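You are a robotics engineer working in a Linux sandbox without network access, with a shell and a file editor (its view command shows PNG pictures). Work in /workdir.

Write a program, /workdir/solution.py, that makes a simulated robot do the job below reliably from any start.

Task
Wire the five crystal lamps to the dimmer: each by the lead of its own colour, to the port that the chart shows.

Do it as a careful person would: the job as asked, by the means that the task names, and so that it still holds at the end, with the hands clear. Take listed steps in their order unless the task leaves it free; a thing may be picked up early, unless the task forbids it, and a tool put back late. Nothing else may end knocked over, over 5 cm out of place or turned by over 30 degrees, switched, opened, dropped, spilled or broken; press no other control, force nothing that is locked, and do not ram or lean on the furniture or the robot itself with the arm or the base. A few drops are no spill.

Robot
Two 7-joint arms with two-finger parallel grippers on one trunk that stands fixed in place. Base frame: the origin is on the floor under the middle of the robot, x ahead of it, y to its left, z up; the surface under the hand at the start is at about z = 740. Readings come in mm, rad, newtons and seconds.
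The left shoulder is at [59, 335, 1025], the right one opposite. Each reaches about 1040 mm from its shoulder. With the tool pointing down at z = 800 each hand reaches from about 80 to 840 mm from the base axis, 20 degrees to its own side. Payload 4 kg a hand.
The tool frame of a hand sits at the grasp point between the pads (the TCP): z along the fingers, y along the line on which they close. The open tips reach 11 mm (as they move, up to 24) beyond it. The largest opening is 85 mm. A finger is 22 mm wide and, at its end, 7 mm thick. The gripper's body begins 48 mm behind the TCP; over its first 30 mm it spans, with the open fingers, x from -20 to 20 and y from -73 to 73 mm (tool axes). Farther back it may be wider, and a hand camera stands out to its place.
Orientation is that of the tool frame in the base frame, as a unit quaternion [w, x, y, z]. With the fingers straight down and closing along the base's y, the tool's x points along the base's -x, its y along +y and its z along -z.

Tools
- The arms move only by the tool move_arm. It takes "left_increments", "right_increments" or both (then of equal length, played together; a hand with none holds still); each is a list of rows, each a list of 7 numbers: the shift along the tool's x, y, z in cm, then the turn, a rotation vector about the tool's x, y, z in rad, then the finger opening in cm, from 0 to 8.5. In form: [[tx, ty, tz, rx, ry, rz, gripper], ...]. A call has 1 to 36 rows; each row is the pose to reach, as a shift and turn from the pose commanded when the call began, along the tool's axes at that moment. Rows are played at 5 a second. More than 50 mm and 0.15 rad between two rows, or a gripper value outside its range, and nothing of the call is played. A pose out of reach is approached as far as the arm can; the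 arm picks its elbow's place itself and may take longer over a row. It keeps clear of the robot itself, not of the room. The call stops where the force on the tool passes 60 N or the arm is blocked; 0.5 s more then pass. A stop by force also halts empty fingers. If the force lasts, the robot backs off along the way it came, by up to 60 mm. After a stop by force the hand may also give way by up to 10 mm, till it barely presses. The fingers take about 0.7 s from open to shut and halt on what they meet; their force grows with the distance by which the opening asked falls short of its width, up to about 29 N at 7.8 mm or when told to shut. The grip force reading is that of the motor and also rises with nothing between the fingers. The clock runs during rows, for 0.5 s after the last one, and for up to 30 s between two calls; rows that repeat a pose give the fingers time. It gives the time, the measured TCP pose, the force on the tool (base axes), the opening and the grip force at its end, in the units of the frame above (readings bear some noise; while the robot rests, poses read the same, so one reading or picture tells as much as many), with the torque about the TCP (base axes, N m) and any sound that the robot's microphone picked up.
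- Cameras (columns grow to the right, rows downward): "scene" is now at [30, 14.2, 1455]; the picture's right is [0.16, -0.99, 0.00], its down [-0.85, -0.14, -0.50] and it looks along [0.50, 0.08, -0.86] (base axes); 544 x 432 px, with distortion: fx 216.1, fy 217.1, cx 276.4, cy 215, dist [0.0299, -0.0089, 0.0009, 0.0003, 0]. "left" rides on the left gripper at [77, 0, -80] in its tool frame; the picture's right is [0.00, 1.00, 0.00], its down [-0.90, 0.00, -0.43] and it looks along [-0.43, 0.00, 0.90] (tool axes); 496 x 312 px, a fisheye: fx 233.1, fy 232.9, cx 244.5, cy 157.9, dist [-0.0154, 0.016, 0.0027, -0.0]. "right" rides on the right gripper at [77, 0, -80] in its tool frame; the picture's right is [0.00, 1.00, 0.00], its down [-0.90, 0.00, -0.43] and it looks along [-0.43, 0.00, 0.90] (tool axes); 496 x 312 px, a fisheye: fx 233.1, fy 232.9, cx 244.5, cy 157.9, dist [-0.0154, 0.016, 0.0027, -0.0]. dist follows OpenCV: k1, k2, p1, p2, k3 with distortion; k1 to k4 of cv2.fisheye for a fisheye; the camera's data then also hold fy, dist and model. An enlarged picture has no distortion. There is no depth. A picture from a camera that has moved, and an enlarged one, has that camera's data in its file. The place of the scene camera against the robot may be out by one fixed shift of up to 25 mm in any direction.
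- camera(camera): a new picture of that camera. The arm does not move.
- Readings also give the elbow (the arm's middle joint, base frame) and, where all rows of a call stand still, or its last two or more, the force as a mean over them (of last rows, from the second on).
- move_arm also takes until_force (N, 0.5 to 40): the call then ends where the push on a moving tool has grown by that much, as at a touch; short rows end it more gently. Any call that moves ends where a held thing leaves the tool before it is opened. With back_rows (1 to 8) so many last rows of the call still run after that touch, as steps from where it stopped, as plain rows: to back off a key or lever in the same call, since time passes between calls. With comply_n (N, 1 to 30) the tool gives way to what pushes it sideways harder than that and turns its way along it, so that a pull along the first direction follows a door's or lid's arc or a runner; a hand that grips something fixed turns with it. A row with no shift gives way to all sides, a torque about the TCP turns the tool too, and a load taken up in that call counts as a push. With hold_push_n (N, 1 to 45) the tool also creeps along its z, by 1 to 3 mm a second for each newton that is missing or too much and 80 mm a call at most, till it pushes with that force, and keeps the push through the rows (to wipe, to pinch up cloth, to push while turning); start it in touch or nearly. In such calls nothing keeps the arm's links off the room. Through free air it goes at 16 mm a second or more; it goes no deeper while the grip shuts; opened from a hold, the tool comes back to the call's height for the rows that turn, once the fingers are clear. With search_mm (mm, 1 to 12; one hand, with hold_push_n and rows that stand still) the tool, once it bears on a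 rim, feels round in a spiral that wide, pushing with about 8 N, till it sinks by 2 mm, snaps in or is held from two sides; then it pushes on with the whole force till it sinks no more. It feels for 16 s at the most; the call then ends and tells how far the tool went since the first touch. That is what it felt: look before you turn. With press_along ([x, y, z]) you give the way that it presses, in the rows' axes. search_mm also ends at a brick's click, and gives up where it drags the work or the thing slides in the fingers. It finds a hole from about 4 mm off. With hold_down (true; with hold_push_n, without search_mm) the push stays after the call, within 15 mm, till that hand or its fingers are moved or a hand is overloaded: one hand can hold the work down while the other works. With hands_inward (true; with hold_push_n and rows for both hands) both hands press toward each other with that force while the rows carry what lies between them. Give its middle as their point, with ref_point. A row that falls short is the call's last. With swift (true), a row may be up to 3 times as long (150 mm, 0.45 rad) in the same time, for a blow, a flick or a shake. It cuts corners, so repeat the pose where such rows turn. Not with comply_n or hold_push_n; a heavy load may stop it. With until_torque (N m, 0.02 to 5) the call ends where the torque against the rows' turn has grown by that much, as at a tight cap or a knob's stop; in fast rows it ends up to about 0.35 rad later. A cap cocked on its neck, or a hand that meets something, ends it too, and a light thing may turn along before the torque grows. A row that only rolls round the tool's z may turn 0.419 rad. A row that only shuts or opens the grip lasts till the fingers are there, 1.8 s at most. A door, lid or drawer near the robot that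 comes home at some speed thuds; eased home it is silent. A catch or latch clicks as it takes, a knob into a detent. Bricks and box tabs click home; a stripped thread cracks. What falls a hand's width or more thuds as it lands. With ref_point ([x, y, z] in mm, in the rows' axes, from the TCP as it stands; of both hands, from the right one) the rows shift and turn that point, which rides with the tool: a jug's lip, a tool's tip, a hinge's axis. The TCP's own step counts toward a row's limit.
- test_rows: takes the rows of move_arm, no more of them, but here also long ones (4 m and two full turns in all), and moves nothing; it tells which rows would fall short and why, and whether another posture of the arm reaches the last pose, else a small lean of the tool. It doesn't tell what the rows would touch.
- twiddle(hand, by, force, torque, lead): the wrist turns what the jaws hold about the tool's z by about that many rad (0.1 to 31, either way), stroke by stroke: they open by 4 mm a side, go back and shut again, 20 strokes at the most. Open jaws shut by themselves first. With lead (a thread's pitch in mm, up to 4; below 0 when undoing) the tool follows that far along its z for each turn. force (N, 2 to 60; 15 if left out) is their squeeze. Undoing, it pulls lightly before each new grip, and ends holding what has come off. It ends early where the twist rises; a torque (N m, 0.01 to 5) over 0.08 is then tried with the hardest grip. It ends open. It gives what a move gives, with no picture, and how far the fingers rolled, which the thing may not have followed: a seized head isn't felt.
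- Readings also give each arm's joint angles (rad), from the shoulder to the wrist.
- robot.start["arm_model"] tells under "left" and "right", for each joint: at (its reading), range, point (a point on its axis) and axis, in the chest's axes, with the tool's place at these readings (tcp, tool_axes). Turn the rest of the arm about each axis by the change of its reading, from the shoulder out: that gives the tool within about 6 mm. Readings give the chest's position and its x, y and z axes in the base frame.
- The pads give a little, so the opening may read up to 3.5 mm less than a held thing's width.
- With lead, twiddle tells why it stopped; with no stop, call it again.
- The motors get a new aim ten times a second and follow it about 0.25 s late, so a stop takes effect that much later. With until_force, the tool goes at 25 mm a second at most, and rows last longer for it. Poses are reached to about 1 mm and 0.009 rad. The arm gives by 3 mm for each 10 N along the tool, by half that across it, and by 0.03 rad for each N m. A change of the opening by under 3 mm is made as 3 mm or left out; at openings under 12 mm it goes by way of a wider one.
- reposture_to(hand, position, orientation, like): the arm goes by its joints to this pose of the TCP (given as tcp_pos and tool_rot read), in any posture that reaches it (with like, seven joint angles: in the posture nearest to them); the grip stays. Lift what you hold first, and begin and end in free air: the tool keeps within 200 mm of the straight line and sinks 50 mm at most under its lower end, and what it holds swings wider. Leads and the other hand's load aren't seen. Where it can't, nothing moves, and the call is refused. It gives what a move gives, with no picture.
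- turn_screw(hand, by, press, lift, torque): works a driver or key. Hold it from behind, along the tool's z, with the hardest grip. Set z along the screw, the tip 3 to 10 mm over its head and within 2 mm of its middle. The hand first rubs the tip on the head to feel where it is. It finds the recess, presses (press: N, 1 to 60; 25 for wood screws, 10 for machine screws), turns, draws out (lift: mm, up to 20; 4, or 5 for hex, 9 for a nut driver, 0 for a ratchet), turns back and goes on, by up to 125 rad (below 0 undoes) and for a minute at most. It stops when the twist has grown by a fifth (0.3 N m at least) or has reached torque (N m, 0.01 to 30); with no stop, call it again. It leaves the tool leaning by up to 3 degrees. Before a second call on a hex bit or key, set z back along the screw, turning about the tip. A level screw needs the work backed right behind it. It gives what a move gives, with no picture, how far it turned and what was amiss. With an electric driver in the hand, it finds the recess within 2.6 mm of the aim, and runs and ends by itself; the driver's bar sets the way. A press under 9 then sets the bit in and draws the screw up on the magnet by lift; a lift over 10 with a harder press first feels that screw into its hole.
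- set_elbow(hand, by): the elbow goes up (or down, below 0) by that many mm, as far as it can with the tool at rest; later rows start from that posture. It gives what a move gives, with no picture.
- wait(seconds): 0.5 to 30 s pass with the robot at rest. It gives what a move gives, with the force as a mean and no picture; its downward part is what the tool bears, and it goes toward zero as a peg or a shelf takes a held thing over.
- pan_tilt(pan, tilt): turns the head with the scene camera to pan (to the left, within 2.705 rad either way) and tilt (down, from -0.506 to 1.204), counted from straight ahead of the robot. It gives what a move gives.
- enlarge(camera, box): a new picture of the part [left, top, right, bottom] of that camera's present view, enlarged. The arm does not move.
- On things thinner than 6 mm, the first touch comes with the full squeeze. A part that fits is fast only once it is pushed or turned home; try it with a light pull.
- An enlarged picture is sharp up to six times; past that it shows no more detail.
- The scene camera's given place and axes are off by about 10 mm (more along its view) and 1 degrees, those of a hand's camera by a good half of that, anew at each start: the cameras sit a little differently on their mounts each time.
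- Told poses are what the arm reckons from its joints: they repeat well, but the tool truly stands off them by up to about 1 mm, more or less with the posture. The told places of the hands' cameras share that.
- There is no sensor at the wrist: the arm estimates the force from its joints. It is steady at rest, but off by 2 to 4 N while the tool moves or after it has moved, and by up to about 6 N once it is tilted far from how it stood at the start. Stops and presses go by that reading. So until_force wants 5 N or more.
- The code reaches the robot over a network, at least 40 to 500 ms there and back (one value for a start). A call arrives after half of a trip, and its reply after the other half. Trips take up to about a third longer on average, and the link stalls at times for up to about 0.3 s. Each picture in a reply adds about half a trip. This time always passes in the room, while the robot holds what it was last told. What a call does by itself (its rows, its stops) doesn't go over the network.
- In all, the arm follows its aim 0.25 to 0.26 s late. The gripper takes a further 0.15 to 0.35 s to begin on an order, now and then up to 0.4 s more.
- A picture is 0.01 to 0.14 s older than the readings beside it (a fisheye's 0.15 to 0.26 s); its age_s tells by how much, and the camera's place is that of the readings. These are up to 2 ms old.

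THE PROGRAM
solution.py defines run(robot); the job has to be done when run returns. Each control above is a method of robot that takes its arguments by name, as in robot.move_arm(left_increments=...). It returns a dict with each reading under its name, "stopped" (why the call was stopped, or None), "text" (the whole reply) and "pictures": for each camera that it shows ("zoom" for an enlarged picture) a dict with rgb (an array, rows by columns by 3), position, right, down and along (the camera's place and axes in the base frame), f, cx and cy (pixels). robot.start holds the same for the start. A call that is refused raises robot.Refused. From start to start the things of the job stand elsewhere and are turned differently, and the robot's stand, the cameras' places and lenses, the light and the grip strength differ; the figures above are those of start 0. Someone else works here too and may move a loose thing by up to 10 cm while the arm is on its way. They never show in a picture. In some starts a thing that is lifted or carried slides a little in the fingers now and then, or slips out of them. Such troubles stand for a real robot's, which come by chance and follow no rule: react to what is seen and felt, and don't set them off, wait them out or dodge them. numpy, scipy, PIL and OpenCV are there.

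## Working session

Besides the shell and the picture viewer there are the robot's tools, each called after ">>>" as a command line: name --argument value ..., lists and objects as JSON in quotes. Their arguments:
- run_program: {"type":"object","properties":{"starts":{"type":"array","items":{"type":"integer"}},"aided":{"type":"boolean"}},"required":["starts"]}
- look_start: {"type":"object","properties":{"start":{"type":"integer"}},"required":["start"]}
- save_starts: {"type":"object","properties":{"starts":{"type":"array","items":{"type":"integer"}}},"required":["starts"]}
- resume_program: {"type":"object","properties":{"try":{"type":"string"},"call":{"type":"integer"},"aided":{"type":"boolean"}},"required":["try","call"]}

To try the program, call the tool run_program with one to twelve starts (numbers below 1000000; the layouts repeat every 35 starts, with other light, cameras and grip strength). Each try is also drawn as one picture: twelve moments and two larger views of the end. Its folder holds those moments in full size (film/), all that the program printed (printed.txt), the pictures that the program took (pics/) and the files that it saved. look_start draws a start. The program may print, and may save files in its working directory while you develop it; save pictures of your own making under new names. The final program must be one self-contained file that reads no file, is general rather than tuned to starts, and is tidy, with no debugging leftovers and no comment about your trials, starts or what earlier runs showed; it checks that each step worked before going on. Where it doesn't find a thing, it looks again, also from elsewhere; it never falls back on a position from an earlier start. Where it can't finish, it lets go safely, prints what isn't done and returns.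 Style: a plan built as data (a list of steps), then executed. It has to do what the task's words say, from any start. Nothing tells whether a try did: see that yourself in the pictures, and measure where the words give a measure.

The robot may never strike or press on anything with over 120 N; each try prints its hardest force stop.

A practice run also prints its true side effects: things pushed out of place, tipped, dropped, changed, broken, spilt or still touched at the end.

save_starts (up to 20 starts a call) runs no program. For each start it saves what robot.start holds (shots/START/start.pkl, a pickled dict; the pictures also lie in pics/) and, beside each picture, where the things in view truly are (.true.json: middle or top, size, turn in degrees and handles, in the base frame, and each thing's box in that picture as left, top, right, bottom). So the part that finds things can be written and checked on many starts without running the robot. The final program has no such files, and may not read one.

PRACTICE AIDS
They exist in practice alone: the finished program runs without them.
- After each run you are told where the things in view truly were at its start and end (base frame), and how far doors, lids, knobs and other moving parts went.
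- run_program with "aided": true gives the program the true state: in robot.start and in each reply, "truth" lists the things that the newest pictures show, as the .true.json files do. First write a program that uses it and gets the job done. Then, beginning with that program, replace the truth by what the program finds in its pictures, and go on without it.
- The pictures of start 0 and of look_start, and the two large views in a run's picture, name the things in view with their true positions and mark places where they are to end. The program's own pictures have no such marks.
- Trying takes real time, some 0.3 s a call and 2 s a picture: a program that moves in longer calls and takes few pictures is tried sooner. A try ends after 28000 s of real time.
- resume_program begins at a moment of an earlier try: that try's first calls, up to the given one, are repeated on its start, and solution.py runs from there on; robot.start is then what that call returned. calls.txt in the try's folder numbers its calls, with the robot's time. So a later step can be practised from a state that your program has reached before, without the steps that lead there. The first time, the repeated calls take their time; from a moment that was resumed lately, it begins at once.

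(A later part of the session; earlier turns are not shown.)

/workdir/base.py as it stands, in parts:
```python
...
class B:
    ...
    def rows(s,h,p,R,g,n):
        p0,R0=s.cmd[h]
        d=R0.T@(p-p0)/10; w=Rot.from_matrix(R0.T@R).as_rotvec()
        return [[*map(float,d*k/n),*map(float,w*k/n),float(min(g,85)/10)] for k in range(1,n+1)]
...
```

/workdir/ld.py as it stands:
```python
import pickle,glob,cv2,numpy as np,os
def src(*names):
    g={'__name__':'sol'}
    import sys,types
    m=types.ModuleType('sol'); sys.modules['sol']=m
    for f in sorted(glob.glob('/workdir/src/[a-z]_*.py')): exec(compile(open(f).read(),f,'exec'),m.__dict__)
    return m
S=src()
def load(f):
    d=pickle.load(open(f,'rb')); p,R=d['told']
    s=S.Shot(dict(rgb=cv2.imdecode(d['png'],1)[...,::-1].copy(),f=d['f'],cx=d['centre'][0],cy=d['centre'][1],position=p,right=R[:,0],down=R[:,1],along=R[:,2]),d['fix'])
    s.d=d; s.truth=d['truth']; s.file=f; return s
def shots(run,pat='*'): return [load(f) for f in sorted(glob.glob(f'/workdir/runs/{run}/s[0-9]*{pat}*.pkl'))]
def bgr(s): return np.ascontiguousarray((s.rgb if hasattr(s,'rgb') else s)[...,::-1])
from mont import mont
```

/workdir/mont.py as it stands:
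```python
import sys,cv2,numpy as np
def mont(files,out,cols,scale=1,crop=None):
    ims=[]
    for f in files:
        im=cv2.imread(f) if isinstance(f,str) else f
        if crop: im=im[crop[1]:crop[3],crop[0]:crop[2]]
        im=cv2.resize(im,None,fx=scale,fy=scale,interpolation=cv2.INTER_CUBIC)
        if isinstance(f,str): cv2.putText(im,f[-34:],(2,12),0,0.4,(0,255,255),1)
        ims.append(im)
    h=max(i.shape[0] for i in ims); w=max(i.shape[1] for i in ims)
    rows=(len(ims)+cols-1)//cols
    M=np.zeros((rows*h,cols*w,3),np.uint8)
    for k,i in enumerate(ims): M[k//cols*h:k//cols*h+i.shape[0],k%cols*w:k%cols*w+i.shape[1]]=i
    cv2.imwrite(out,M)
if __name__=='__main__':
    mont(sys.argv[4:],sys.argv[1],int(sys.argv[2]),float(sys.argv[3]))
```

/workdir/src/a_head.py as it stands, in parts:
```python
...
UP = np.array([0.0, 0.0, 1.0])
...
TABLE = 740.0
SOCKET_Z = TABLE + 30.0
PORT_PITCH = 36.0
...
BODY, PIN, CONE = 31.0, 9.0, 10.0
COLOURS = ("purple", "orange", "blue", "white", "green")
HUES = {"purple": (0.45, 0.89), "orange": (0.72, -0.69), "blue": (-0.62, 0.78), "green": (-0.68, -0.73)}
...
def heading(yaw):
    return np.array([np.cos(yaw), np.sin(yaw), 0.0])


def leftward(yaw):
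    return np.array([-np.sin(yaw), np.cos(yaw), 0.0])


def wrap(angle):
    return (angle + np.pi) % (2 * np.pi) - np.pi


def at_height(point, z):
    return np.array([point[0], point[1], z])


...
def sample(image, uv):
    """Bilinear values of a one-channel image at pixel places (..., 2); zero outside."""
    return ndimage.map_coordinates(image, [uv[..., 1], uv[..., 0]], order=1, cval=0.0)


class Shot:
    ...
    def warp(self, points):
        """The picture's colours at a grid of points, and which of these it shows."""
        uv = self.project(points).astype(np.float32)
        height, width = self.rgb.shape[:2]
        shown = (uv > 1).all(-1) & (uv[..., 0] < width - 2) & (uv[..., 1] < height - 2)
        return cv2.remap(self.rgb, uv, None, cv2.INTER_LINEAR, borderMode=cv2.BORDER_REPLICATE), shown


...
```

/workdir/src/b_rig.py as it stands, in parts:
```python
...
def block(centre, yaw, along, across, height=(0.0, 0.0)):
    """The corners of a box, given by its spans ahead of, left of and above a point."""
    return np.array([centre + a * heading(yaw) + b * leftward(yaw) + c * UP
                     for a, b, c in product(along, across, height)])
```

View /workdir/v/a.png

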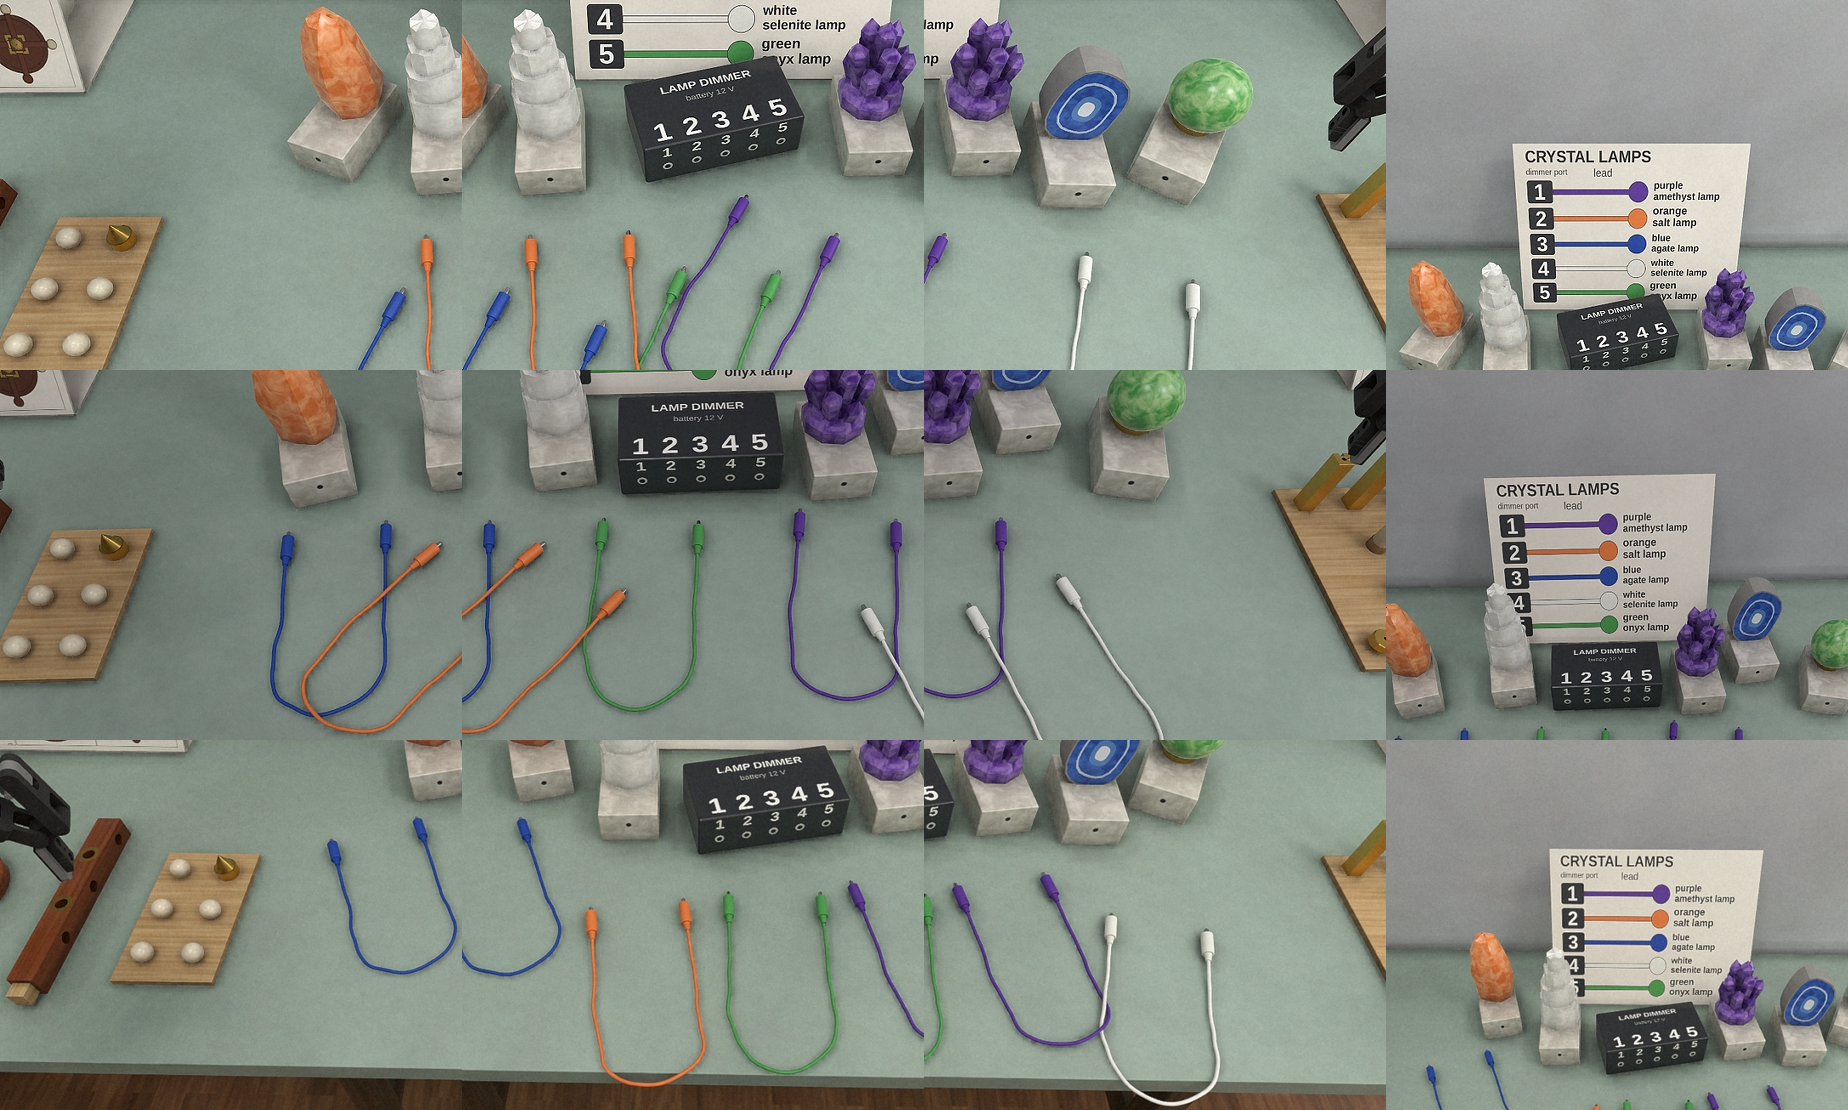

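```bash
cd /workdir; cat > src/c_maps.py <<'E'

# ---------------------------------------------------------------------------------- maps and colours

class Map:
    """What pictures show of a plane: rows run along `first`, columns along `second`, `cell` mm apart."""

    def __init__(self, shots, centre, first, second, rows, columns, cell=1.0):
        self.shots, self.cell = shots, cell
        self.origin = centre + rows[0] * first + columns[0] * second
        self.basis = np.array([second, first])
        size = [int((span[1] - span[0]) / cell) + 1 for span in (columns, rows)]
        self.points = self.world(np.stack(np.meshgrid(np.arange(size[0]), np.arange(size[1])), -1))
        self.rgb, self.shown = colours_at(shots, self.points)

    @classmethod
    def level(cls, shots, centre, along, across, yaw=0.0, cell=1.0):
        return cls(shots, centre, heading(yaw), leftward(yaw), along, across, cell)

    def world(self, uv):
        return self.origin + self.cell * np.asarray(uv, float) @ self.basis

    def pixel(self, points):
        return (np.asarray(points, float) - self.origin) @ self.basis.T / self.cell

    def at(self, layer, points):
        return sample(layer.astype(np.float32), self.pixel(points))

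    def covered(self, corners):
        """Where a convex thing with these corners appears on this level map."""
        eye = self.shots[0].position
        rays = corners - eye
        shadow = eye + rays * (self.origin[2] - eye[2]) / np.minimum(rays[:, 2:], -20.0)
        mask = np.zeros(self.shown.shape, np.uint8)
        cv2.fillConvexPoly(mask, cv2.convexHull(np.round(self.pixel(shadow)).astype(np.int32)), 1)
        return mask > 0


def colours_at(shots, points):
    """Colours at a grid of points from the first picture that shows each, matched in exposure."""
    rgb, shown = shots[0].warp(points)
    rgb = rgb.astype(np.float32)
    for shot in shots[1:]:
        other, also = shot.warp(points)
        both = shown & also
        gain = np.median((rgb[both] + 1) / (other[both] + 1.0), 0) if both.sum() > 200 else 1.0
        rgb[also & ~shown] = other[also & ~shown] * gain
        shown = shown | also
    return rgb, shown


def disc(diameter):
    size = int(round(diameter)) | 1
    return cv2.getStructuringElement(cv2.MORPH_ELLIPSE, (size, size))


def morph(image, operation, diameter):
    if image.dtype == bool:
        return cv2.morphologyEx(image.astype(np.uint8), operation, disc(diameter)) > 0
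    return cv2.morphologyEx(image, operation, disc(diameter))


def ramp(value, low, high):
    return np.clip((value - low) / (high - low), 0.0, 1.0).astype(np.float32)


def circle(radius, count):
    angles = np.arange(count) * 2 * np.pi / count
    return radius * np.stack([np.cos(angles), np.sin(angles)], -1)


def around(image, offsets):
    """The image's values at each of these offsets from every pixel."""
    size = image.shape[::-1]
    return np.array([cv2.warpAffine(image, np.array([[1, 0, -du], [0, 1, -dv]], np.float32), size,
                                    borderMode=cv2.BORDER_REPLICATE) for du, dv in offsets])


class Tones:
    """Log brightness and log colour ratios of an image that has `scale` pixels for each mm."""

    def __init__(self, rgb, scale=1.0):
        log = np.log(cv2.GaussianBlur(rgb.astype(np.float32), (0, 0), 0.6) + 10)
        self.scale = scale
        self.light = log.mean(-1)
        self.chroma = np.dstack([log[..., 0] - log[..., 1], log[..., 2] - log[..., 1]])
        pale = (np.abs(self.chroma).max(-1) < 0.45) & (self.light > np.log(55))
        pale = pale if pale.sum() > 50 else np.ones_like(pale)
        greenish = pale & (self.chroma[..., 0] <= np.percentile(self.chroma[pale][:, 0], 60))
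        self.table_light = float(np.median(self.light[greenish]))
        self.chroma -= np.median(self.chroma[greenish], 0)
        self.strength = np.linalg.norm(self.chroma, axis=-1)

    def likeness(self, colour):
        """From 0 to 1: how much each pixel looks like a lead of this colour on the table."""
        if colour == "white":
            size = int(20 * self.scale) | 1
            ground = cv2.morphologyEx(np.maximum(self.light, self.table_light - 0.5), cv2.MORPH_OPEN,
                                      np.ones((size, size), np.uint8))
            raised = self.light - np.maximum(ground, self.table_light - 0.3)
            return (ramp(raised + self.chroma[..., 0], 0.12, 0.30) * ramp(self.strength, 0.45, 0.30)
                    * ramp(self.chroma[..., 0], 0.02, 0.07))
        along = self.chroma @ np.array(HUES[colour], np.float32)
        return ramp(along, 0.16, 0.44) * ramp(along / np.maximum(self.strength, 1e-3), 0.74, 0.86)

E
cat > src/d_find.py <<'E'

# ---------------------------------------------------------------------------------- finding things

@dataclass
class Fixture:
    """A lamp or the dimmer: the middle of its sockets, and the heading in which plugs go in."""
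    centre: np.ndarray
    yaw: float
    is_dimmer: bool = False

    def socket(self, port=3):
        return self.centre + (3 - port) * PORT_PITCH * leftward(self.yaw)

    def boxes(self):
        """Spans ahead of, left of and above its centre that enclose it."""
        if self.is_dimmer:
            return [((0, 110), (-100, 100), (-30, 38))]
        return [((0, 130), (-39, 39), (-30, 26)), ((30, 130), (-45, 45), (26, 172))]

    def distance(self, points):
        local = (points - self.centre) @ np.array([heading(self.yaw), leftward(self.yaw), UP]).T
        return np.min([np.linalg.norm(local - np.clip(local, *np.array(box).T), axis=-1)
                       for box in self.boxes()], 0)


@dataclass
class Plug:
    """A plug: the middle of its body, and the unit vector from there to its pin."""
    centre: np.ndarray
    axis: np.ndarray

    @property
    def yaw(self):
        return float(np.arctan2(self.axis[1], self.axis[0]))

    @property
    def tip(self):
        return self.centre + (BODY / 2 + PIN) * self.axis


def find_dimmer(shots):
    """The dimmer in the head camera's pictures: a dark box, placed by its front foot."""
    view = Map.level(shots, np.array([0.0, 0.0, TABLE]), (300, 1100), (-600, 600), cell=2.0)
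    tones = Tones(view.rgb)
    dark = (tones.light < tones.table_light - 0.55) & (tones.strength < 0.4) & view.shown
    dark = morph(morph(dark, cv2.MORPH_CLOSE, 6), cv2.MORPH_OPEN, 22)
    best = None
    for contour in cv2.findContours(dark.astype(np.uint8), cv2.RETR_EXTERNAL, cv2.CHAIN_APPROX_NONE)[0]:
        corners = view.world(cv2.boxPoints(cv2.minAreaRect(contour)))
        a, b = min(zip(corners, np.roll(corners, 1, 0)), key=lambda edge: edge[0][0] + edge[1][0])
        area = cv2.contourArea(contour) * view.cell ** 2
        misfit = abs(np.linalg.norm(a - b) / 215 - 1) + abs(area / 37000 - 1)
        if misfit < 0.7 and (best is None or misfit < best[0]):
            left = (a - b) * np.sign(a[1] - b[1])
            best = misfit, Fixture(at_height((a + b) / 2, SOCKET_Z), float(np.arctan2(-left[0], left[1])), True)
    return best and best[1]


def refine_dimmer(shots, dimmer):
    """The dimmer placed by the row of five rings nearest to a rough estimate."""
    view = Map.level(shots, dimmer.centre, (-50, 50), (-125, 125), dimmer.yaw, cell=0.5)
    light = Tones(view.rgb).light
    ring = np.sort(around(light, circle(9.0, 8)), 0)[:5].mean(0)
    ringness = ring - np.maximum(light, around(light, circle(19.0, 12)).max(0))
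    trials = [Fixture(dimmer.centre + a * heading(dimmer.yaw) + b * leftward(dimmer.yaw), dimmer.yaw + turn, True)
              for a, b, turn in product(np.arange(-14, 15), np.arange(-17, 18), np.arange(-0.16, 0.17, 0.016))]
    centres, yaws = np.array([t.centre for t in trials]), np.array([t.yaw for t in trials])
    lefts = np.stack([-np.sin(yaws), np.cos(yaws), 0 * yaws], -1)
    scores = sum(view.at(np.maximum(ringness, -0.1), centres + k * PORT_PITCH * lefts) for k in range(-2, 3))
    return trials[int(np.argmax(scores))]


def find_lamps(shots, dimmer, colours=COLOURS):
    """Lamps by colour in the head camera's pictures: a dark hole in grey stone, under a crystal."""
    view = Map.level(shots, dimmer.centre, (-190, 190), (-680, 680))
    tones = Tones(view.rgb)
    stone = around(tones.light, circle(8.0, 12))
    depth = stone.min(0) - cv2.GaussianBlur(tones.light, (0, 0), 1.0) - 0.5 * stone.std(0)
    plain = cv2.blur(tones.strength, (21, 21)) < 0.33
    depth[~(plain & morph(view.shown, cv2.MORPH_ERODE, 20)) | (stone.min(0) < tones.table_light - 0.6)] = 0
    depth[dimmer.distance(view.points) < 12] = 0
    peaks = np.argwhere((depth > 0.22) & (depth == morph(depth, cv2.MORPH_DILATE, 41)))
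    if len(peaks) < len(colours):
        return {}
    holes = view.world(peaks[:, ::-1])
    behind = np.array([[[72.0, y, z] for y in range(-40, 41, 2)] for z in range(44, 90, 2)])
    table = Tones(view.rgb[view.shown][None, ::7])
    scores = np.zeros((len(colours), len(holes)))
    for k, hole in enumerate(holes):
        rgb, shown = colours_at(shots, hole + behind)
        log = np.log(rgb + 10)
        chroma = np.dstack([log[..., 0] - log[..., 1], log[..., 2] - log[..., 1]])
        strength = np.linalg.norm(chroma, axis=-1)
        for i, colour in enumerate(colours):
            if colour == "white":
                like = (strength < 0.3) & (log.mean(-1) > table.table_light - 0.1)
                share = 0.5 * (like & shown).mean() - (strength > 0.4).mean()
            else:
                share = ((chroma @ HUES[colour] > np.maximum(0.35, 0.8 * strength)) & shown).mean()
            scores[i, k] = min(share, 0.4) + 0.5 * depth[tuple(peaks[k])] if share > 0.1 else -1.0
    return {colours[i]: Fixture(holes[k], 0.0) for i, k in zip(*linear_sum_assignment(-scores)) if scores[i, k] > 0}


def read_chart(shot):
    """The port of each colour: the chart has one bar for each, with port 1 at the top."""
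    tones = Tones(shot.rgb)
    unit = shot.f / 950
    bars = {}
    for colour in HUES:
        mask = tones.likeness(colour) > 0.5
        thin = (mask & ~morph(morph(mask, cv2.MORPH_OPEN, 17 * unit), cv2.MORPH_DILATE, 5)).astype(np.uint8)
        long = cv2.morphologyEx(thin, cv2.MORPH_OPEN, np.ones((max(2, int(3 * unit)), int(24 * unit)), np.uint8))
        count, _, stats, centres = cv2.connectedComponentsWithStats(long)
        bars[colour] = [(centres[k], stats[k]) for k in range(1, count) if stats[k, 2] > 45 * unit]
    for choice in product(*bars.values()):
        middles = np.array([centre for centre, _ in choice])
        gaps = np.diff(np.sort(middles[:, 1]))
        steps = np.round(gaps / max(np.median(gaps), 1.0) - 0.1).clip(1)
        pitch = gaps.sum() / steps.sum()
        if (np.ptp(middles[:, 0]) > 50 * unit or steps.sum() > 4 or not 25 * unit < pitch < 70 * unit
                or np.abs(gaps / steps / pitch - 1).max() > 0.25):
            continue
        order = np.argsort(middles[:, 1])
        ports = 1 + np.concatenate([[0], np.cumsum(steps)])
        if steps.sum() == 3:
            # The white bar is the first or the last: a dark number plate above tells which.
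            top, stats = choice[order[0]]
            plate = np.array([stats[0] - 0.5 * pitch, top[1] - 1.05 * pitch]) + circle(0.3 * pitch, 16)
            ports += np.median(sample(tones.light, plate)) < tones.table_light - 0.5
        chart = {list(HUES)[k]: int(port) for k, port in zip(order, ports)}
        chart["white"] = 15 - sum(chart.values())
        return chart
    return None


def spot_plugs(view, like):
    """Plugs on a level map with this likeness to their colour: (score, Plug), the clearest first."""
    cell = view.cell
    thick = cv2.blur(like, (int(9 / cell),) * 2) > 0.62
    slim = cv2.blur(like, (int(45 / cell),) * 2) < 0.5
    stride = int(round(1.5 / cell))
    seeds = stride * np.argwhere((morph(thick, cv2.MORPH_DILATE, 9 / cell) & slim)[::stride, ::stride])[:, ::-1]
    if not len(seeds):
        return []
    parts = [(1.0, like, product(range(-13, 14, 3), (-4.5, 0, 4.5))),
             (-1.0, like, product(range(-12, 13, 6), (-12, 12))),
             (-0.5, like, product((19, 22, 26), (-4, 4))),
             (-0.3, like, product((-21, -26), (-7, 7))),
             (0.5, morph(like, cv2.MORPH_DILATE, 3 / cell), product((-19, -23, -27, -31, -35), (0,)))]
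    parts = [(weight, layer, np.array(list(points), float)) for weight, layer, points in parts]
    yaws = np.arange(48) * np.pi / 24
    scores = np.zeros((len(yaws), len(seeds)))
    for k, yaw in enumerate(yaws):
        turn = np.array([heading(yaw), leftward(yaw)]) @ view.basis.T / cell
        for weight, layer, points in parts:
            scores[k] += weight * sample(layer, seeds[:, None] + points @ turn).mean(1)
    found = []
    while scores.max() > 0.8:
        k, i = np.unravel_index(np.argmax(scores), scores.shape)
        found.append((float(scores[k, i]), Plug(view.world(seeds[i]), heading(yaws[k]))))
        along = np.abs((view.world(seeds) - found[-1][1].centre) @ np.array([heading(yaws[k]), leftward(yaws[k])]).T)
        scores[:, (along[:, 0] < 30) & (along[:, 1] < 11)] = 0
    return found

E
cat > t1.py <<'E'
from ld import *
import time
for run in sorted(glob.glob('runs/007_*')):
    L=shots(run[5:]); tr={(t['name'],tuple(t['centre'])):t for s in L for t in s.truth}; tr=list(tr.values())
    t0=time.time(); sh=[L[1],L[0],L[2]]
    d=S.find_dimmer(sh); d2=S.refine_dimmer(sh,d); lamps=S.find_lamps(sh+[L[3]],d2)
    def face(t,l): return np.array(t['centre'][:2])-l*S.heading(np.radians(t['yaw']+90))[:2]
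    T=[t for t in tr if 'dimmer' in t['name']][0]; off=d2.centre[:2]-face(T,55)
    nm=dict(orange='salt',white='selenite',purple='amethyst',blue='agate',green='onyx')
    print(run[9:],(d.centre-d2.centre)[:2].round(),off.round(),round(np.degrees(d.yaw)-T['yaw']-90),round(np.degrees(d2.yaw)-T['yaw']-90),[(c,[(l.centre[:2]-face(t,65)-off).round().astype(int).tolist() for t in tr if nm[c] in t['name']]) for c,l in lamps.items()],list((S.read_chart(L[3]) or {}).items())==[('purple',1),('orange',2),('blue',3),('green',5),('white',4)])
    v=S.Map.level(sh,S.at_height(d2.centre,747),(-340,120),(-620,620)); to=S.Tones(v.rgb)
    hid=~v.shown
    for f in [d2,*lamps.values()]:
        for b in f.boxes(): hid|=v.covered(S.block(f.centre,f.yaw,*b))
    out=[];ims=[]
    for c in S.COLOURS:
        like=to.likeness(c)*~hid; ims.append(like)
        for sc,p in S.spot_plugs(v,like):
            m=[t for t in tr if t['name']==c+' plug' and np.hypot(*(p.centre[:2]-off-t['centre'][:2]))<20]
            out.append((c[0],round(sc,2),int(np.degrees(S.wrap(p.yaw-np.radians(m[0]['yaw']+90)))) if m else ('FALSE',p.centre[:2].round())))
    print('   ',out,round(time.time()-t0,1))
    cv2.imwrite(f'v/o_{run[14:]}.png',np.hstack([bgr(v.rgb.clip(0,255).astype(np.uint8))[::-1,::-1],(np.dstack([ims[0]+ims[2]+ims[3],ims[4]+ims[3]+.5*ims[1],ims[1]+ims[0]+ims[3]]).clip(0,1)*255).astype(np.uint8)[::-1,::-1]]))
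E
python3 t1.py; python3 mont.py v/a.png 1 .75 v/o_{3,6,8,16}.png
```

```text
Traceback (most recent call last):
  File "/workdir/t1.py", line 8, in <module>
    T=[t for t in tr if 'dimmer' in t['name']][0]; off=d2.centre[:2]-face(T,55)
      ~~~~~~~~~~~~~~~~~~~~~~~~~~~~~~~~~~~~~~~~^^^
IndexError: list index out of range
[ WARN:0@0.006] global loadsave.cpp:275 findDecoder imread_('v/o_3.png'): can't open/read file: check file path/integrity
Traceback (most recent call last):
  File "/workdir/mont.py", line 16, in <module>
    mont(sys.argv[4:],sys.argv[1],int(sys.argv[2]),float(sys.argv[3]))
    ~~~~^^^^^^^^^^^^^^^^^^^^^^^^^^^^^^^^^^^^^^^^^^^^^^^^^^^^^^^^^^^^^^
  File "/workdir/mont.py", line 7, in mont
    im=cv2.resize(im,None,fx=scale,fy=scale,interpolation=cv2.INTER_CUBIC)
cv2.error: OpenCV(4.12.0) /io/opencv/modules/imgproc/src/resize.cpp:4208: error: (-215:Assertion failed) !ssize.empty() in function 'resize'
```

View /workdir/v/a.png

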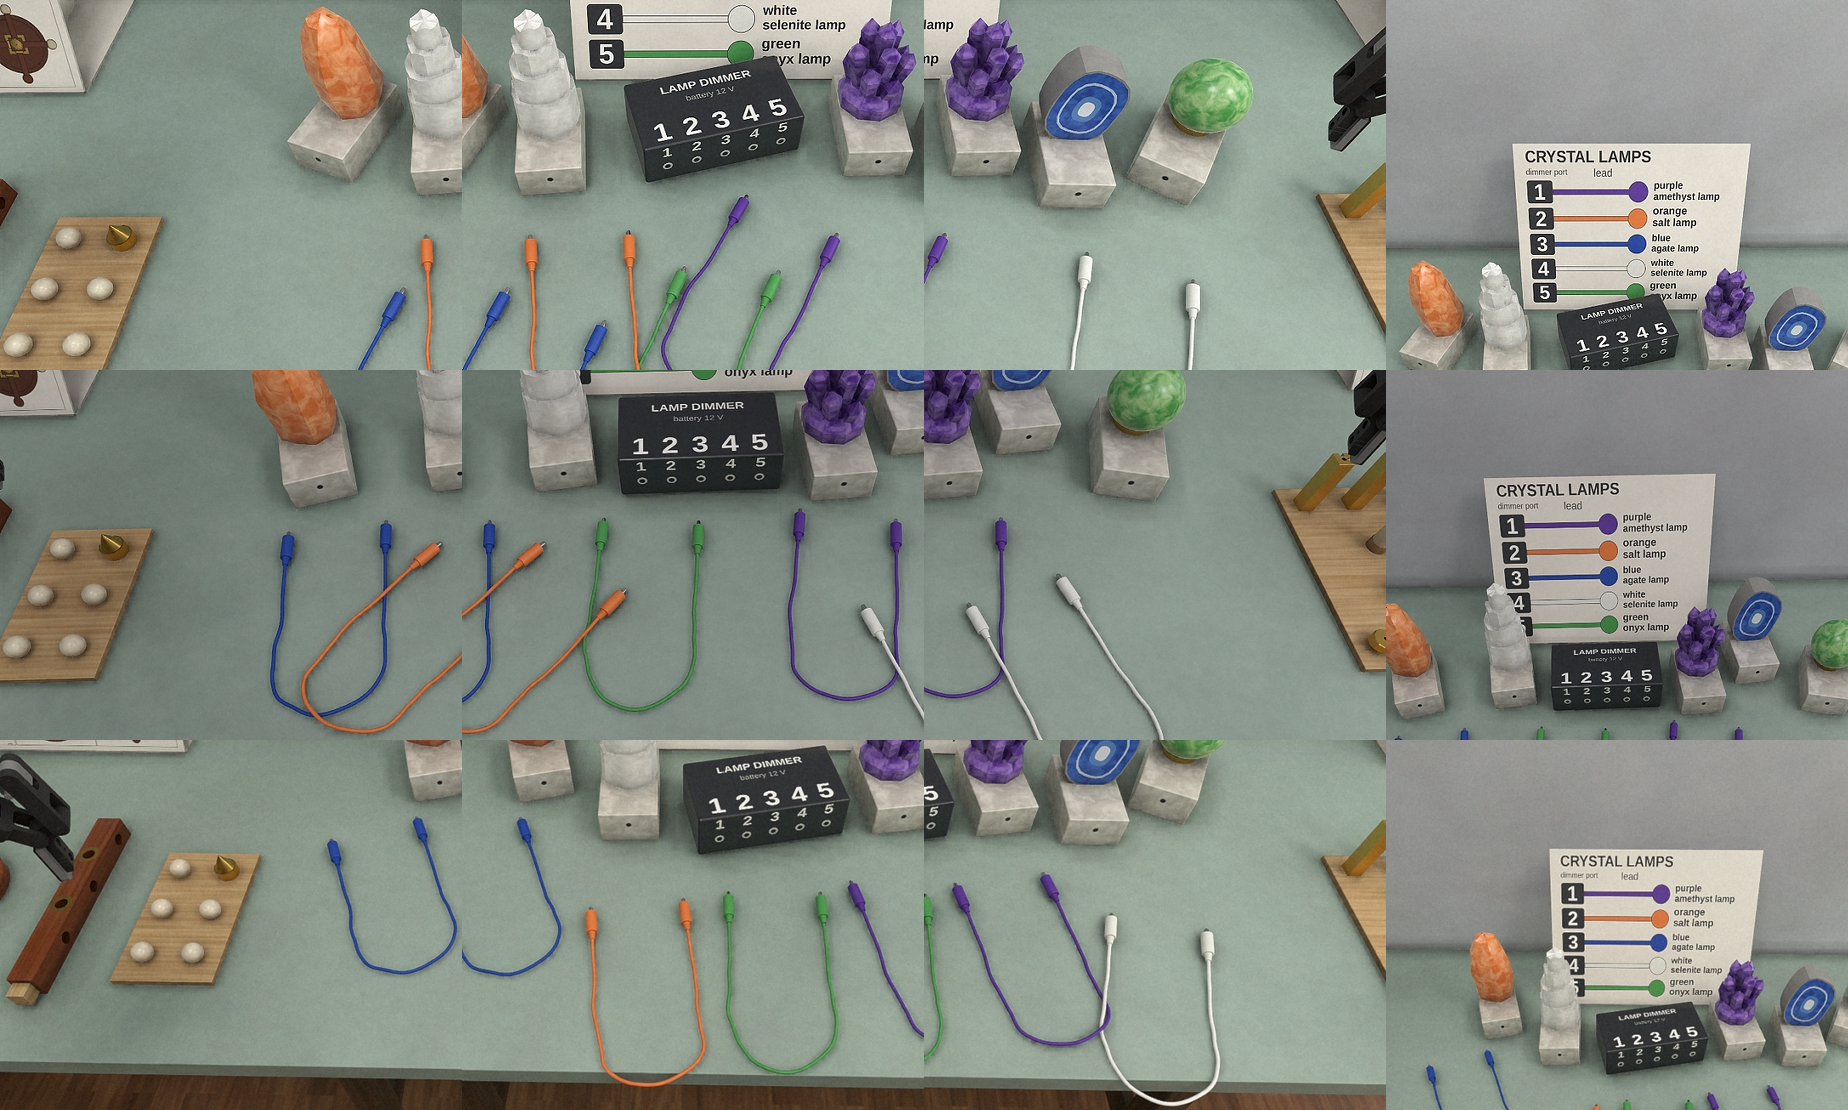

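```bash
cd /workdir; python3 - <<'E'
s=open('t1.py').read()
s=s.replace("T=[t for t in tr if 'dimmer' in t['name']][0]; off=d2.centre[:2]-face(T,55)","off=0")
a=s.index("    print(run[9:]"); b=s.index("    v=S.Map")
s=s[:a]+"    print(run[9:],(d.centre-d2.centre)[:2].round(),round(np.degrees(d.yaw)),round(np.degrees(d2.yaw)),[(c[0],(l.centre-d2.centre)[:2].round().astype(int).tolist()) for c,l in lamps.items()],list((S.read_chart(L[3]) or {}).items())==[('purple',1),('orange',2),('blue',3),('green',5),('white',4)])\n"+s[b:]
s=s.replace("<20]","<45]")
s=s.replace("    cv2.imwrite(","    for P in [l.centre for l in lamps.values()]+[d2.socket(k) for k in range(1,6)]:\n        q=sh[0].position+(P-sh[0].position)*(747-sh[0].position[2])/(770-sh[0].position[2]); cv2.circle(v.rgb,tuple(v.pixel(q).round().astype(int).tolist()),9,(255,0,0),1)\n    cv2.imwrite(")
open('t1.py','w').write(s)
E
python3 t1.py && python3 mont.py v/a.png 1 .75 v/o_{3,6,8,16}.png
```

```text
start1 [0. 7.] -9 -10 [('p', [40, -176]), ('o', [116, 323]), ('b', [-12, -292]), ('w', [-22, 161]), ('g', [-6, -396])] True
    [('p', 1.49, 0), ('p', 1.49, 2), ('p', 0.96, ('FALSE', array([371., -67.]))), ('p', 0.92, 165), ('p', 0.9, ('FALSE', array([ 483., -113.]))), ('p', 0.88, 167), ('p', 0.87, ('FALSE', array([549., -77.]))), ('p', 0.83, ('FALSE', array([ 455., -131.]))), ('o', 1.5, 4), ('o', 1.47, -3), ('o', 1.01, ('FALSE', array([515., 301.]))), ('o', 0.98, ('FALSE', array([483., 305.]))), ('o', 0.94, 176), ('o', 0.94, ('FALSE', array([385., 211.]))), ('o', 0.93, -160), ('o', 0.88, ('FALSE', array([373., 293.]))), ('o', 0.84, ('FALSE', array([371., 227.]))), ('b', 1.5, 0), ('b', 1.49, 0), ('b', 1.04, ('FALSE', array([583., 497.]))), ('b', 1.02, ('FALSE', array([525., 395.]))), ('b', 0.98, ('FALSE', array([525.,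 519.]))), ('b', 0.96, ('FALSE', array([565., 383.]))), ('b', 0.96, ('FALSE', array([615., 483.]))), ('b', 0.95, ('FALSE', array([555., 513.]))), ('b', 0.94, ('FALSE', array([449., 441.]))), ('b', 0.94, ('FALSE', array([475., 411.]))), ('b', 0.93, ('FALSE', array([647., 477.]))), ('b', 0.9, ('FALSE', array([605., 369.]))), ('w', 1.5, 0), ('w', 1.5, 0), ('w', 0.9, -165), ('w', 0.87, -165), ('g', 1.5, 0), ('g', 1.5, 0), ('g', 0.91, -166), ('g', 0.9, 179)] 1.5
start11 [-1. 17.] 0 0 [('p', [-15, -124]), ('o', [38, 386]), ('b', [51, -242]), ('w', [9, 228]), ('g', [-22, -350])] True
    [('p', 1.5, -3), ('p', 1.5, -4), ('p', 0.92, 161), ('p', 0.87, ('FALSE', array([ 451., -261.]))), ('o', 1.5, 3), ('o', 1.5, -3), ('o', 1.11, ('FALSE', array([ 557., -693.]))), ('o', 1.03, ('FALSE', array([395., 463.]))), ('o', 1.02, ('FALSE', array([577., 459.]))), ('o', 1.0, ('FALSE', array([341., 191.]))), ('o', 0.99, ('FALSE', array([421., 139.]))), ('o', 0.95, ('FALSE', array([395., 155.]))), ('o', 0.94, ('FALSE', array([343.,  47.]))), ('o', 0.92, ('FALSE', array([449., 115.]))), ('o', 0.9, ('FALSE', array([369., 171.]))), ('o', 0.9, ('FALSE', array([399.,   5.]))), ('o', 0.88, ('FALSE', array([371.,  21.]))), ('o', 0.81, ('FALSE', array([ 527., -687.]))), ('b', 1.5, 1), ('b', 1.5, 1), ('b', 0.99, ('FALSE', array([439., 327.]))), ('b', 0.91, -163), ('b', 0.91, 174), ('w', 1.49, 0), ('w', 1.49, 0), ('w', 1.01, ('FALSE', array([689., -45.]))), ('w', 0.94, ('FALSE', array([ 651., -593.]))), ('w', 0.89, ('FALSE', array([ 561., -697.]))), ('w', 0.85, ('FALSE', array([397., 461.]))), ('w', 0.84, ('FALSE', array([719., 301.]))), ('w', 0.83, ('FALSE', array([685., 131.]))), ('w', 0.82, ('FALSE', array([ 609., -569.]))), ('g', 1.5, -3), ('g', 1.5, -3), ('g', 1.3, ('FALSE', array([ 721., -651.]))),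 ('g', 1.0, ('FALSE', array([ 699., -629.]))), ('g', 0.89, 176), ('g', 0.84, 176)] 1.3
start14 [ -5. -15.] -14 -14 [('p', [-46, -178]), ('o', [49, 359]), ('b', [-17, -283]), ('w', [-11, 218]), ('g', [-29, -404])] True
    [('p', 1.5, -2), ('p', 1.5, 0), ('p', 0.9, ('FALSE', array([ 455., -302.]))), ('p', 0.87, ('FALSE', array([ 425., -194.]))), ('o', 1.5, 2), ('o', 1.5, 2), ('o', 0.89, ('FALSE', array([497., -12.]))), ('o', 0.87, ('FALSE', array([ 475., -126.]))), ('b', 1.5, -3), ('b', 1.5, -3), ('b', 0.86, -168), ('b', 0.84, ('FALSE', array([433., 112.]))), ('w', 1.5, -2), ('w', 1.47, ('FALSE', array([ 541., -562.]))), ('w', 1.03, ('FALSE', array([773., 274.]))), ('w', 0.87, ('FALSE', array([ 513., -550.]))), ('w', 0.84, ('FALSE', array([ 555., -438.]))), ('g', 1.5, -1), ('g', 1.5, -2), ('g', 0.89, ('FALSE', array([ 515., -196.]))), ('g', 0.85, ('FALSE', array([557., -88.])))] 1.4
start16 [-2. 17.] 11 11 [('p', [18, -135]), ('o', [80, 336]), ('b', [-1, -244]), ('w', [4, 219])] True
    [('p', 1.5, -5), ('p', 1.5, -4), ('p', 0.93, ('FALSE', array([ 410., -255.]))), ('p', 0.88, ('FALSE', array([ 576., -203.]))), ('p', 0.87, ('FALSE', array([ 592., -315.]))), ('o', 1.5, 0), ('o', 1.5, 0), ('o', 1.17, ('FALSE', array([362., 465.]))), ('o', 1.03, ('FALSE', array([362.,  25.]))), ('o', 0.97, ('FALSE', array([362.,  77.]))), ('o', 0.93, ('FALSE', array([ 508., -675.]))), ('o', 0.92, ('FALSE', array([356., 435.]))), ('o', 0.92, ('FALSE', array([534., 115.]))), ('o', 0.91, ('FALSE', array([ 700., -751.]))), ('o', 0.91, ('FALSE', array([362., 413.]))), ('o', 0.88, ('FALSE', array([548.,   3.]))), ('o', 0.88, ('FALSE', array([358., 371.]))), ('o', 0.85, ('FALSE', array([362., 303.]))), ('o', 0.85, ('FALSE', array([358., 341.]))), ('o', 0.83, ('FALSE', array([358., 269.]))), ('b',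 1.5, ('FALSE', array([676., 327.]))), ('b', 1.48, 0), ('b', 0.9, ('FALSE', array([688., 211.]))), ('b', 0.88, ('FALSE', array([646., 319.]))), ('w', 1.5, 0), ('w', 1.48, -1), ('w', 0.84, ('FALSE', array([ 520., -681.]))), ('g', 1.5, 0), ('g', 1.5, 0), ('g', 0.87, ('FALSE', array([558., -43.]))), ('g', 0.82, ('FALSE', array([ 556., -157.])))] 1.4
start17 [ 1. -3.] 1 2 [('p', [-5, -172]), ('o', [45, 327]), ('b', [1, -296]), ('w', [-7, 216]), ('g', [34, -410])] True
    [('p', 1.48, 0), ('p', 1.45, ('FALSE', array([611.,  66.]))), ('p', 1.02, -165), ('p', 0.98, ('FALSE', array([493., 112.]))), ('p', 0.98, ('FALSE', array([533.,  92.]))), ('p', 0.94, -165), ('p', 0.9, ('FALSE', array([393.,  20.]))), ('p', 0.87, ('FALSE', array([401., 116.]))), ('o', 1.48, 0), ('o', 1.47, 3), ('o', 1.09, ('FALSE', array([493., 240.]))), ('o', 1.05, ('FALSE', array([ 619., -554.]))), ('o', 1.04, ('FALSE', array([409., 292.]))), ('o', 1.03, ('FALSE', array([451., 120.]))), ('o', 1.03, ('FALSE', array([ 389., -552.]))), ('o', 1.01, ('FALSE', array([411., 144.]))), ('o', 1.01, ('FALSE', array([457., 262.]))), ('o', 0.98, ('FALSE', array([535., 214.]))), ('o', 0.96, ('FALSE', array([ 579., -554.]))), ('o', 0.96, ('FALSE', array([381., 164.]))), ('o', 0.95, ('FALSE', array([339., 206.]))), ('o', 0.94, ('FALSE', array([ 531., -554.]))), ('o', 0.93, ('FALSE', array([381., 292.]))), ('o', 0.93, ('FALSE', array([ 495., -554.]))), ('o', 0.92, ('FALSE', array([ 453., -554.]))), ('o', 0.88, ('FALSE', array([353., 184.]))), ('o', 0.84, ('FALSE', array([ 421., -554.]))), ('b', 1.5, 0), ('b', 1.48, 0), ('b', 0.92, 163), ('b', 0.89, 166), ('w', 1.5, 0), ('w', 1.5, 0), ('w', 1.02, ('FALSE', array([ 387., -554.]))), ('w', 0.89, 163), ('w', 0.85, -179), ('w', 0.84, ('FALSE', array([ 625., -554.]))), ('g', 1.49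, 2), ('g', 1.49, -4), ('g', 0.9, -177), ('g', 0.88, -178)] 1.5
start2 [-1.  5.] 13 14 [('p', [15, -185]), ('o', [46, 347]), ('b', [-12, -290]), ('w', [9, 174]), ('g', [-20, -396])] True
    [('p', 1.5, -1), ('p', 1.5, 0), ('p', 0.89, 163), ('p', 0.84, -164), ('o', 1.5, 0), ('o', 1.5, 0), ('o', 0.94, ('FALSE', array([367.,  72.]))), ('o', 0.91, ('FALSE', array([383., 114.]))), ('o', 0.9, ('FALSE', array([477., 156.]))), ('o', 0.89, -165), ('o', 0.89, 165), ('o', 0.87, ('FALSE', array([385.,  32.]))), ('b', 1.49, 5), ('b', 1.48, 5), ('b', 0.93, -167), ('b', 0.92, ('FALSE', array([423., 344.]))), ('b', 0.88, ('FALSE', array([401., 372.]))), ('b', 0.87, 177), ('w', 1.5, 0), ('w', 1.5, 0), ('w', 0.82, 165), ('w', 0.82, ('FALSE', array([ 417., -526.]))), ('g', 1.5, -2), ('g', 1.49, -2), ('g', 0.89, -167), ('g', 0.82, -167)] 1.5
start3 [  3. -13.] 15 16 [('p', [-12, -182]), ('o', [-9, 361]), ('b', [-60, -281]), ('w', [-38, 205]), ('g', [-37, -388])] True
    [('p', 1.5, -2), ('p', 1.49, 5), ('p', 0.88, ('FALSE', array([497., -42.]))), ('p', 0.86, ('FALSE', array([ 445., -140.]))), ('o', 1.5, -4), ('o', 1.49, -1), ('o', 0.91, ('FALSE', array([ 399., -620.]))), ('o', 0.9, ('FALSE', array([443.,  68.]))), ('o', 0.87, ('FALSE', array([435., 180.]))), ('b', 1.5, 4), ('b', 1.49, -1), ('b', 0.82, ('FALSE', array([369., 216.]))), ('w', 1.5, 2), ('w', 1.49, -4), ('w', 0.95, ('FALSE', array([ 615., -512.]))), ('w', 0.84, ('FALSE', array([ 539., -628.]))), ('w', 0.83, ('FALSE', array([ 563., -486.]))), ('w', 0.81, ('FALSE', array([ 383., -414.]))), ('g', 1.5, 0), ('g', 1.5, 3), ('g', 1.16, ('FALSE', array([ 661., -550.]))), ('g', 1.15, ('FALSE', array([ 693., -578.]))), ('g', 0.84, ('FALSE', array([397., -70.])))] 1.5
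start5 [  0. -12.] 0 0 [('p', [44, -173]), ('o', [99, 345]), ('b', [2, -295]), ('w', [-5, 177]), ('g', [22, -407])] True
    [('p', 1.49, -1), ('p', 1.47, -1), ('p', 0.89, ('FALSE', array([442., -41.]))), ('p', 0.88, -174), ('p', 0.86, -174), ('o', 1.49, -1), ('o', 1.49, -1), ('o', 0.95, ('FALSE', array([364.,  57.]))), ('o', 0.95, ('FALSE', array([352., 109.]))), ('o', 0.93, ('FALSE', array([496.,  87.]))), ('o', 0.92, ('FALSE', array([470.,  65.]))), ('o', 0.92, -166), ('o', 0.9, -166), ('o', 0.9, ('FALSE', array([436.,  37.]))), ('o', 0.89, ('FALSE', array([438., 189.]))), ('o', 0.88, ('FALSE', array([530., 105.]))), ('o', 0.85, 170), ('o', 0.84, ('FALSE', array([370., 137.]))), ('b', 1.5, -3), ('b', 1.49, -3), ('b', 1.02, ('FALSE', array([494., 519.]))), ('b', 1.0, ('FALSE', array([512., 383.]))), ('b', 1.0, ('FALSE', array([526., 503.]))), ('b', 0.96, ('FALSE', array([464., 539.]))), ('b', 0.95, ('FALSE', array([454., 409.]))), ('b', 0.94, ('FALSE', array([412., 427.]))), ('b', 0.94, -160), ('b', 0.91, ('FALSE', array([390., 455.]))), ('b', 0.9, ('FALSE', array([568., 487.]))), ('b', 0.89, ('FALSE', array([484., 397.]))), ('b', 0.85, ('FALSE', array([554., 483.]))), ('w', 1.5, 0), ('w', 1.5, 0), ('w', 1.11, ('FALSE', array([ 764., -465.]))), ('w', 0.95, ('FALSE', array([ 694., -415.]))), ('w', 0.88, ('FALSE', array([ 738., -445.]))), ('w', 0.86, ('FALSE', array([ 424., -565.]))), ('w', 0.85, ('FALSE', array([ 336., -307.]))), ('w', 0.82, ('FALSE', array([ 648., -563.]))), ('w', 0.82, 172), ('g', 1.5, 0), ('g', 1.5, 2), ('g', 0.94, -180), ('g', 0.9, ('FALSE', array([362.,  45.]))), ('g', 0.89, 168)] 1.5
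start6 [  0. -15.] 2 2 [('p', [-8, -177]), ('o', [-13, 343]), ('b', [72, -291]), ('w', [9, 172]), ('g', [-7, -405])] True
    [('p', 1.48, ('FALSE', array([ 610., -131.]))), ('p', 1.46, ('FALSE', array([ 594., -247.]))), ('p', 0.97, -163), ('p', 0.97, -163), ('o', 1.5, 0), ('o', 1.49, -4), ('o', 1.05, ('FALSE', array([410., 301.]))), ('o', 1.05, ('FALSE', array([490., 251.]))), ('o', 1.01, ('FALSE', array([458., 271.]))), ('o', 0.99, ('FALSE', array([434., 135.]))), ('o', 0.97, -176), ('o', 0.96, ('FALSE', array([348., 205.]))), ('o', 0.96, ('FALSE', array([378., 177.]))), ('o', 0.94, -172), ('o', 0.91, ('FALSE', array([378., 301.]))), ('o', 0.91, ('FALSE', array([402., 153.]))), ('o', 0.8, ('FALSE', array([362., 289.]))), ('b', 1.48, 1), ('b', 1.48, 1), ('b', 0.97, -163), ('b', 0.92, 166), ('w', 1.5, -2), ('w', 1.5, ('FALSE', array([ 508., -313.]))), ('w', 0.99, ('FALSE', array([ 418., -619.]))), ('w', 0.89, ('FALSE', array([ 650., -617.]))), ('w', 0.84, -168), ('w', 0.83, -175), ('g', 1.5, 4), ('g', 1.5, 4), ('g', 0.94, 168), ('g', 0.91, 168)] 1.5
start7 [ -2. -16.] -2 -2 [('p', [18, -171]), ('o', [119, 308]), ('b', [23, -270]), ('w', [-16, 209]), ('g', [2, -395])] True
    [('p', 1.5, -2), ('p', 1.49, -2), ('p', 0.87, -175), ('p', 0.82, ('FALSE', array([ 558., -136.]))), ('o', 1.5, -1), ('o', 1.5, -3), ('o', 1.25, ('FALSE', array([ 350., -272.]))), ('o', 1.11, ('FALSE', array([ 350., -314.]))), ('o', 1.03, ('FALSE', array([350., -52.]))), ('o', 1.03, ('FALSE', array([354.,  16.]))), ('o', 1.01, ('FALSE', array([ 350., -352.]))), ('o', 1.0, ('FALSE', array([ 350., -212.]))), ('o', 0.99, ('FALSE', array([344.,  52.]))), ('o', 0.97, ('FALSE', array([344., -18.]))), ('o', 0.97, ('FALSE', array([ 350., -142.]))), ('o', 0.97, ('FALSE', array([ 348., -182.]))), ('o', 0.94, ('FALSE',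 array([ 350., -102.]))), ('o', 0.93, ('FALSE', array([ 698., -642.]))), ('o', 0.92, ('FALSE', array([350.,  84.]))), ('o', 0.91, 168), ('o', 0.91, ('FALSE', array([ 350., -494.]))), ('o', 0.89, ('FALSE', array([350., 116.]))), ('o', 0.89, ('FALSE', array([350., 226.]))), ('o', 0.87, ('FALSE', array([ 352., -590.]))), ('o', 0.85, ('FALSE', array([346., 184.]))), ('o', 0.84, ('FALSE', array([516.,  66.]))), ('o', 0.84, ('FALSE', array([352., 146.]))), ('o', 0.83, ('FALSE', array([346., 346.]))), ('o', 0.83, ('FALSE', array([346., 376.]))), ('o', 0.83, ('FALSE', array([346., 410.]))), ('o', 0.82, ('FALSE', array([346., 314.]))), ('o', 0.8, ('FALSE', array([642., 580.]))), ('b', 1.5, 2), ('b', 1.49, 2), ('b', 0.88, ('FALSE', array([584., 362.]))), ('b', 0.86, ('FALSE', array([650., 270.]))), ('w', 1.5, -2), ('w', 1.5, -2), ('w', 0.95, ('FALSE', array([ 380., -230.]))), ('w', 0.86, ('FALSE', array([ 458., -636.]))), ('w', 0.82, 178), ('g', 1.5, 1), ('g', 1.5, 2), ('g', 0.86, 167), ('g', 0.85, ('FALSE', array([572.,  26.])))] 1.6
start8 [ 1. -8.] 0 0 [('p', [14, -181]), ('o', [5, 373]), ('b', [-1, -290]), ('w', [23, 185]), ('g', [13, -396])] True
    [('p', 1.5, 2), ('p', 1.49, -5), ('p', 0.9, 167), ('p', 0.88, -178), ('o', 1.5, 0), ('o', 1.49, 4), ('o', 0.94, -160), ('o', 0.92, ('FALSE', array([415., 207.]))), ('o', 0.86, -163), ('b', 1.49, 0), ('b', 1.49, 0), ('b', 0.91, 179), ('b', 0.87, 164), ('w', 1.5, -6), ('w', 1.5, 0), ('w', 0.92, ('FALSE', array([691., 243.]))), ('w', 0.9, ('FALSE', array([ 357., -597.]))), ('w', 0.83, -171), ('w', 0.81, -179), ('g', 1.5, -1), ('g', 1.5, 4), ('g', 0.9, -167), ('g', 0.88, 178), ('g', 0.85, ('FALSE', array([343.,  97.])))] 1.4
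start9 [ 1. -6.] 1 1 [('p', [20, -170]), ('o', [0, 357]), ('b', [-21, -282]), ('w', [-7, 196]), ('g', [-1, -391])] True
    [('p', 1.5, 1), ('p', 1.49, 1), ('p', 0.9, ('FALSE', array([588., -44.]))), ('p', 0.9, ('FALSE', array([ 598., -158.]))), ('p', 0.9, ('FALSE', array([416., -74.]))), ('o', 1.5, 2), ('o', 1.47, 2), ('o', 0.95, ('FALSE', array([410., 158.]))), ('o', 0.94, ('FALSE', array([378., 192.]))), ('o', 0.93, ('FALSE', array([572., 188.]))), ('o', 0.89, ('FALSE', array([548., 300.]))), ('b', 1.48, 3), ('b', 1.46, 3), ('b', 0.98, ('FALSE', array([610., 486.]))), ('b', 0.93, ('FALSE', array([442., 376.]))), ('b', 0.9, ('FALSE', array([614., 370.]))), ('w', 1.5, -4), ('w', 1.49, -4), ('w', 0.82, ('FALSE', array([ 650., -488.]))), ('w', 0.8, ('FALSE', array([ 542., -242.]))), ('g', 1.5, 2), ('g', 1.49, 2), ('g', 0.89, ('FALSE', array([598., 104.]))), ('g', 0.89, ('FALSE', array([606.,  -6.])))] 1.4
```

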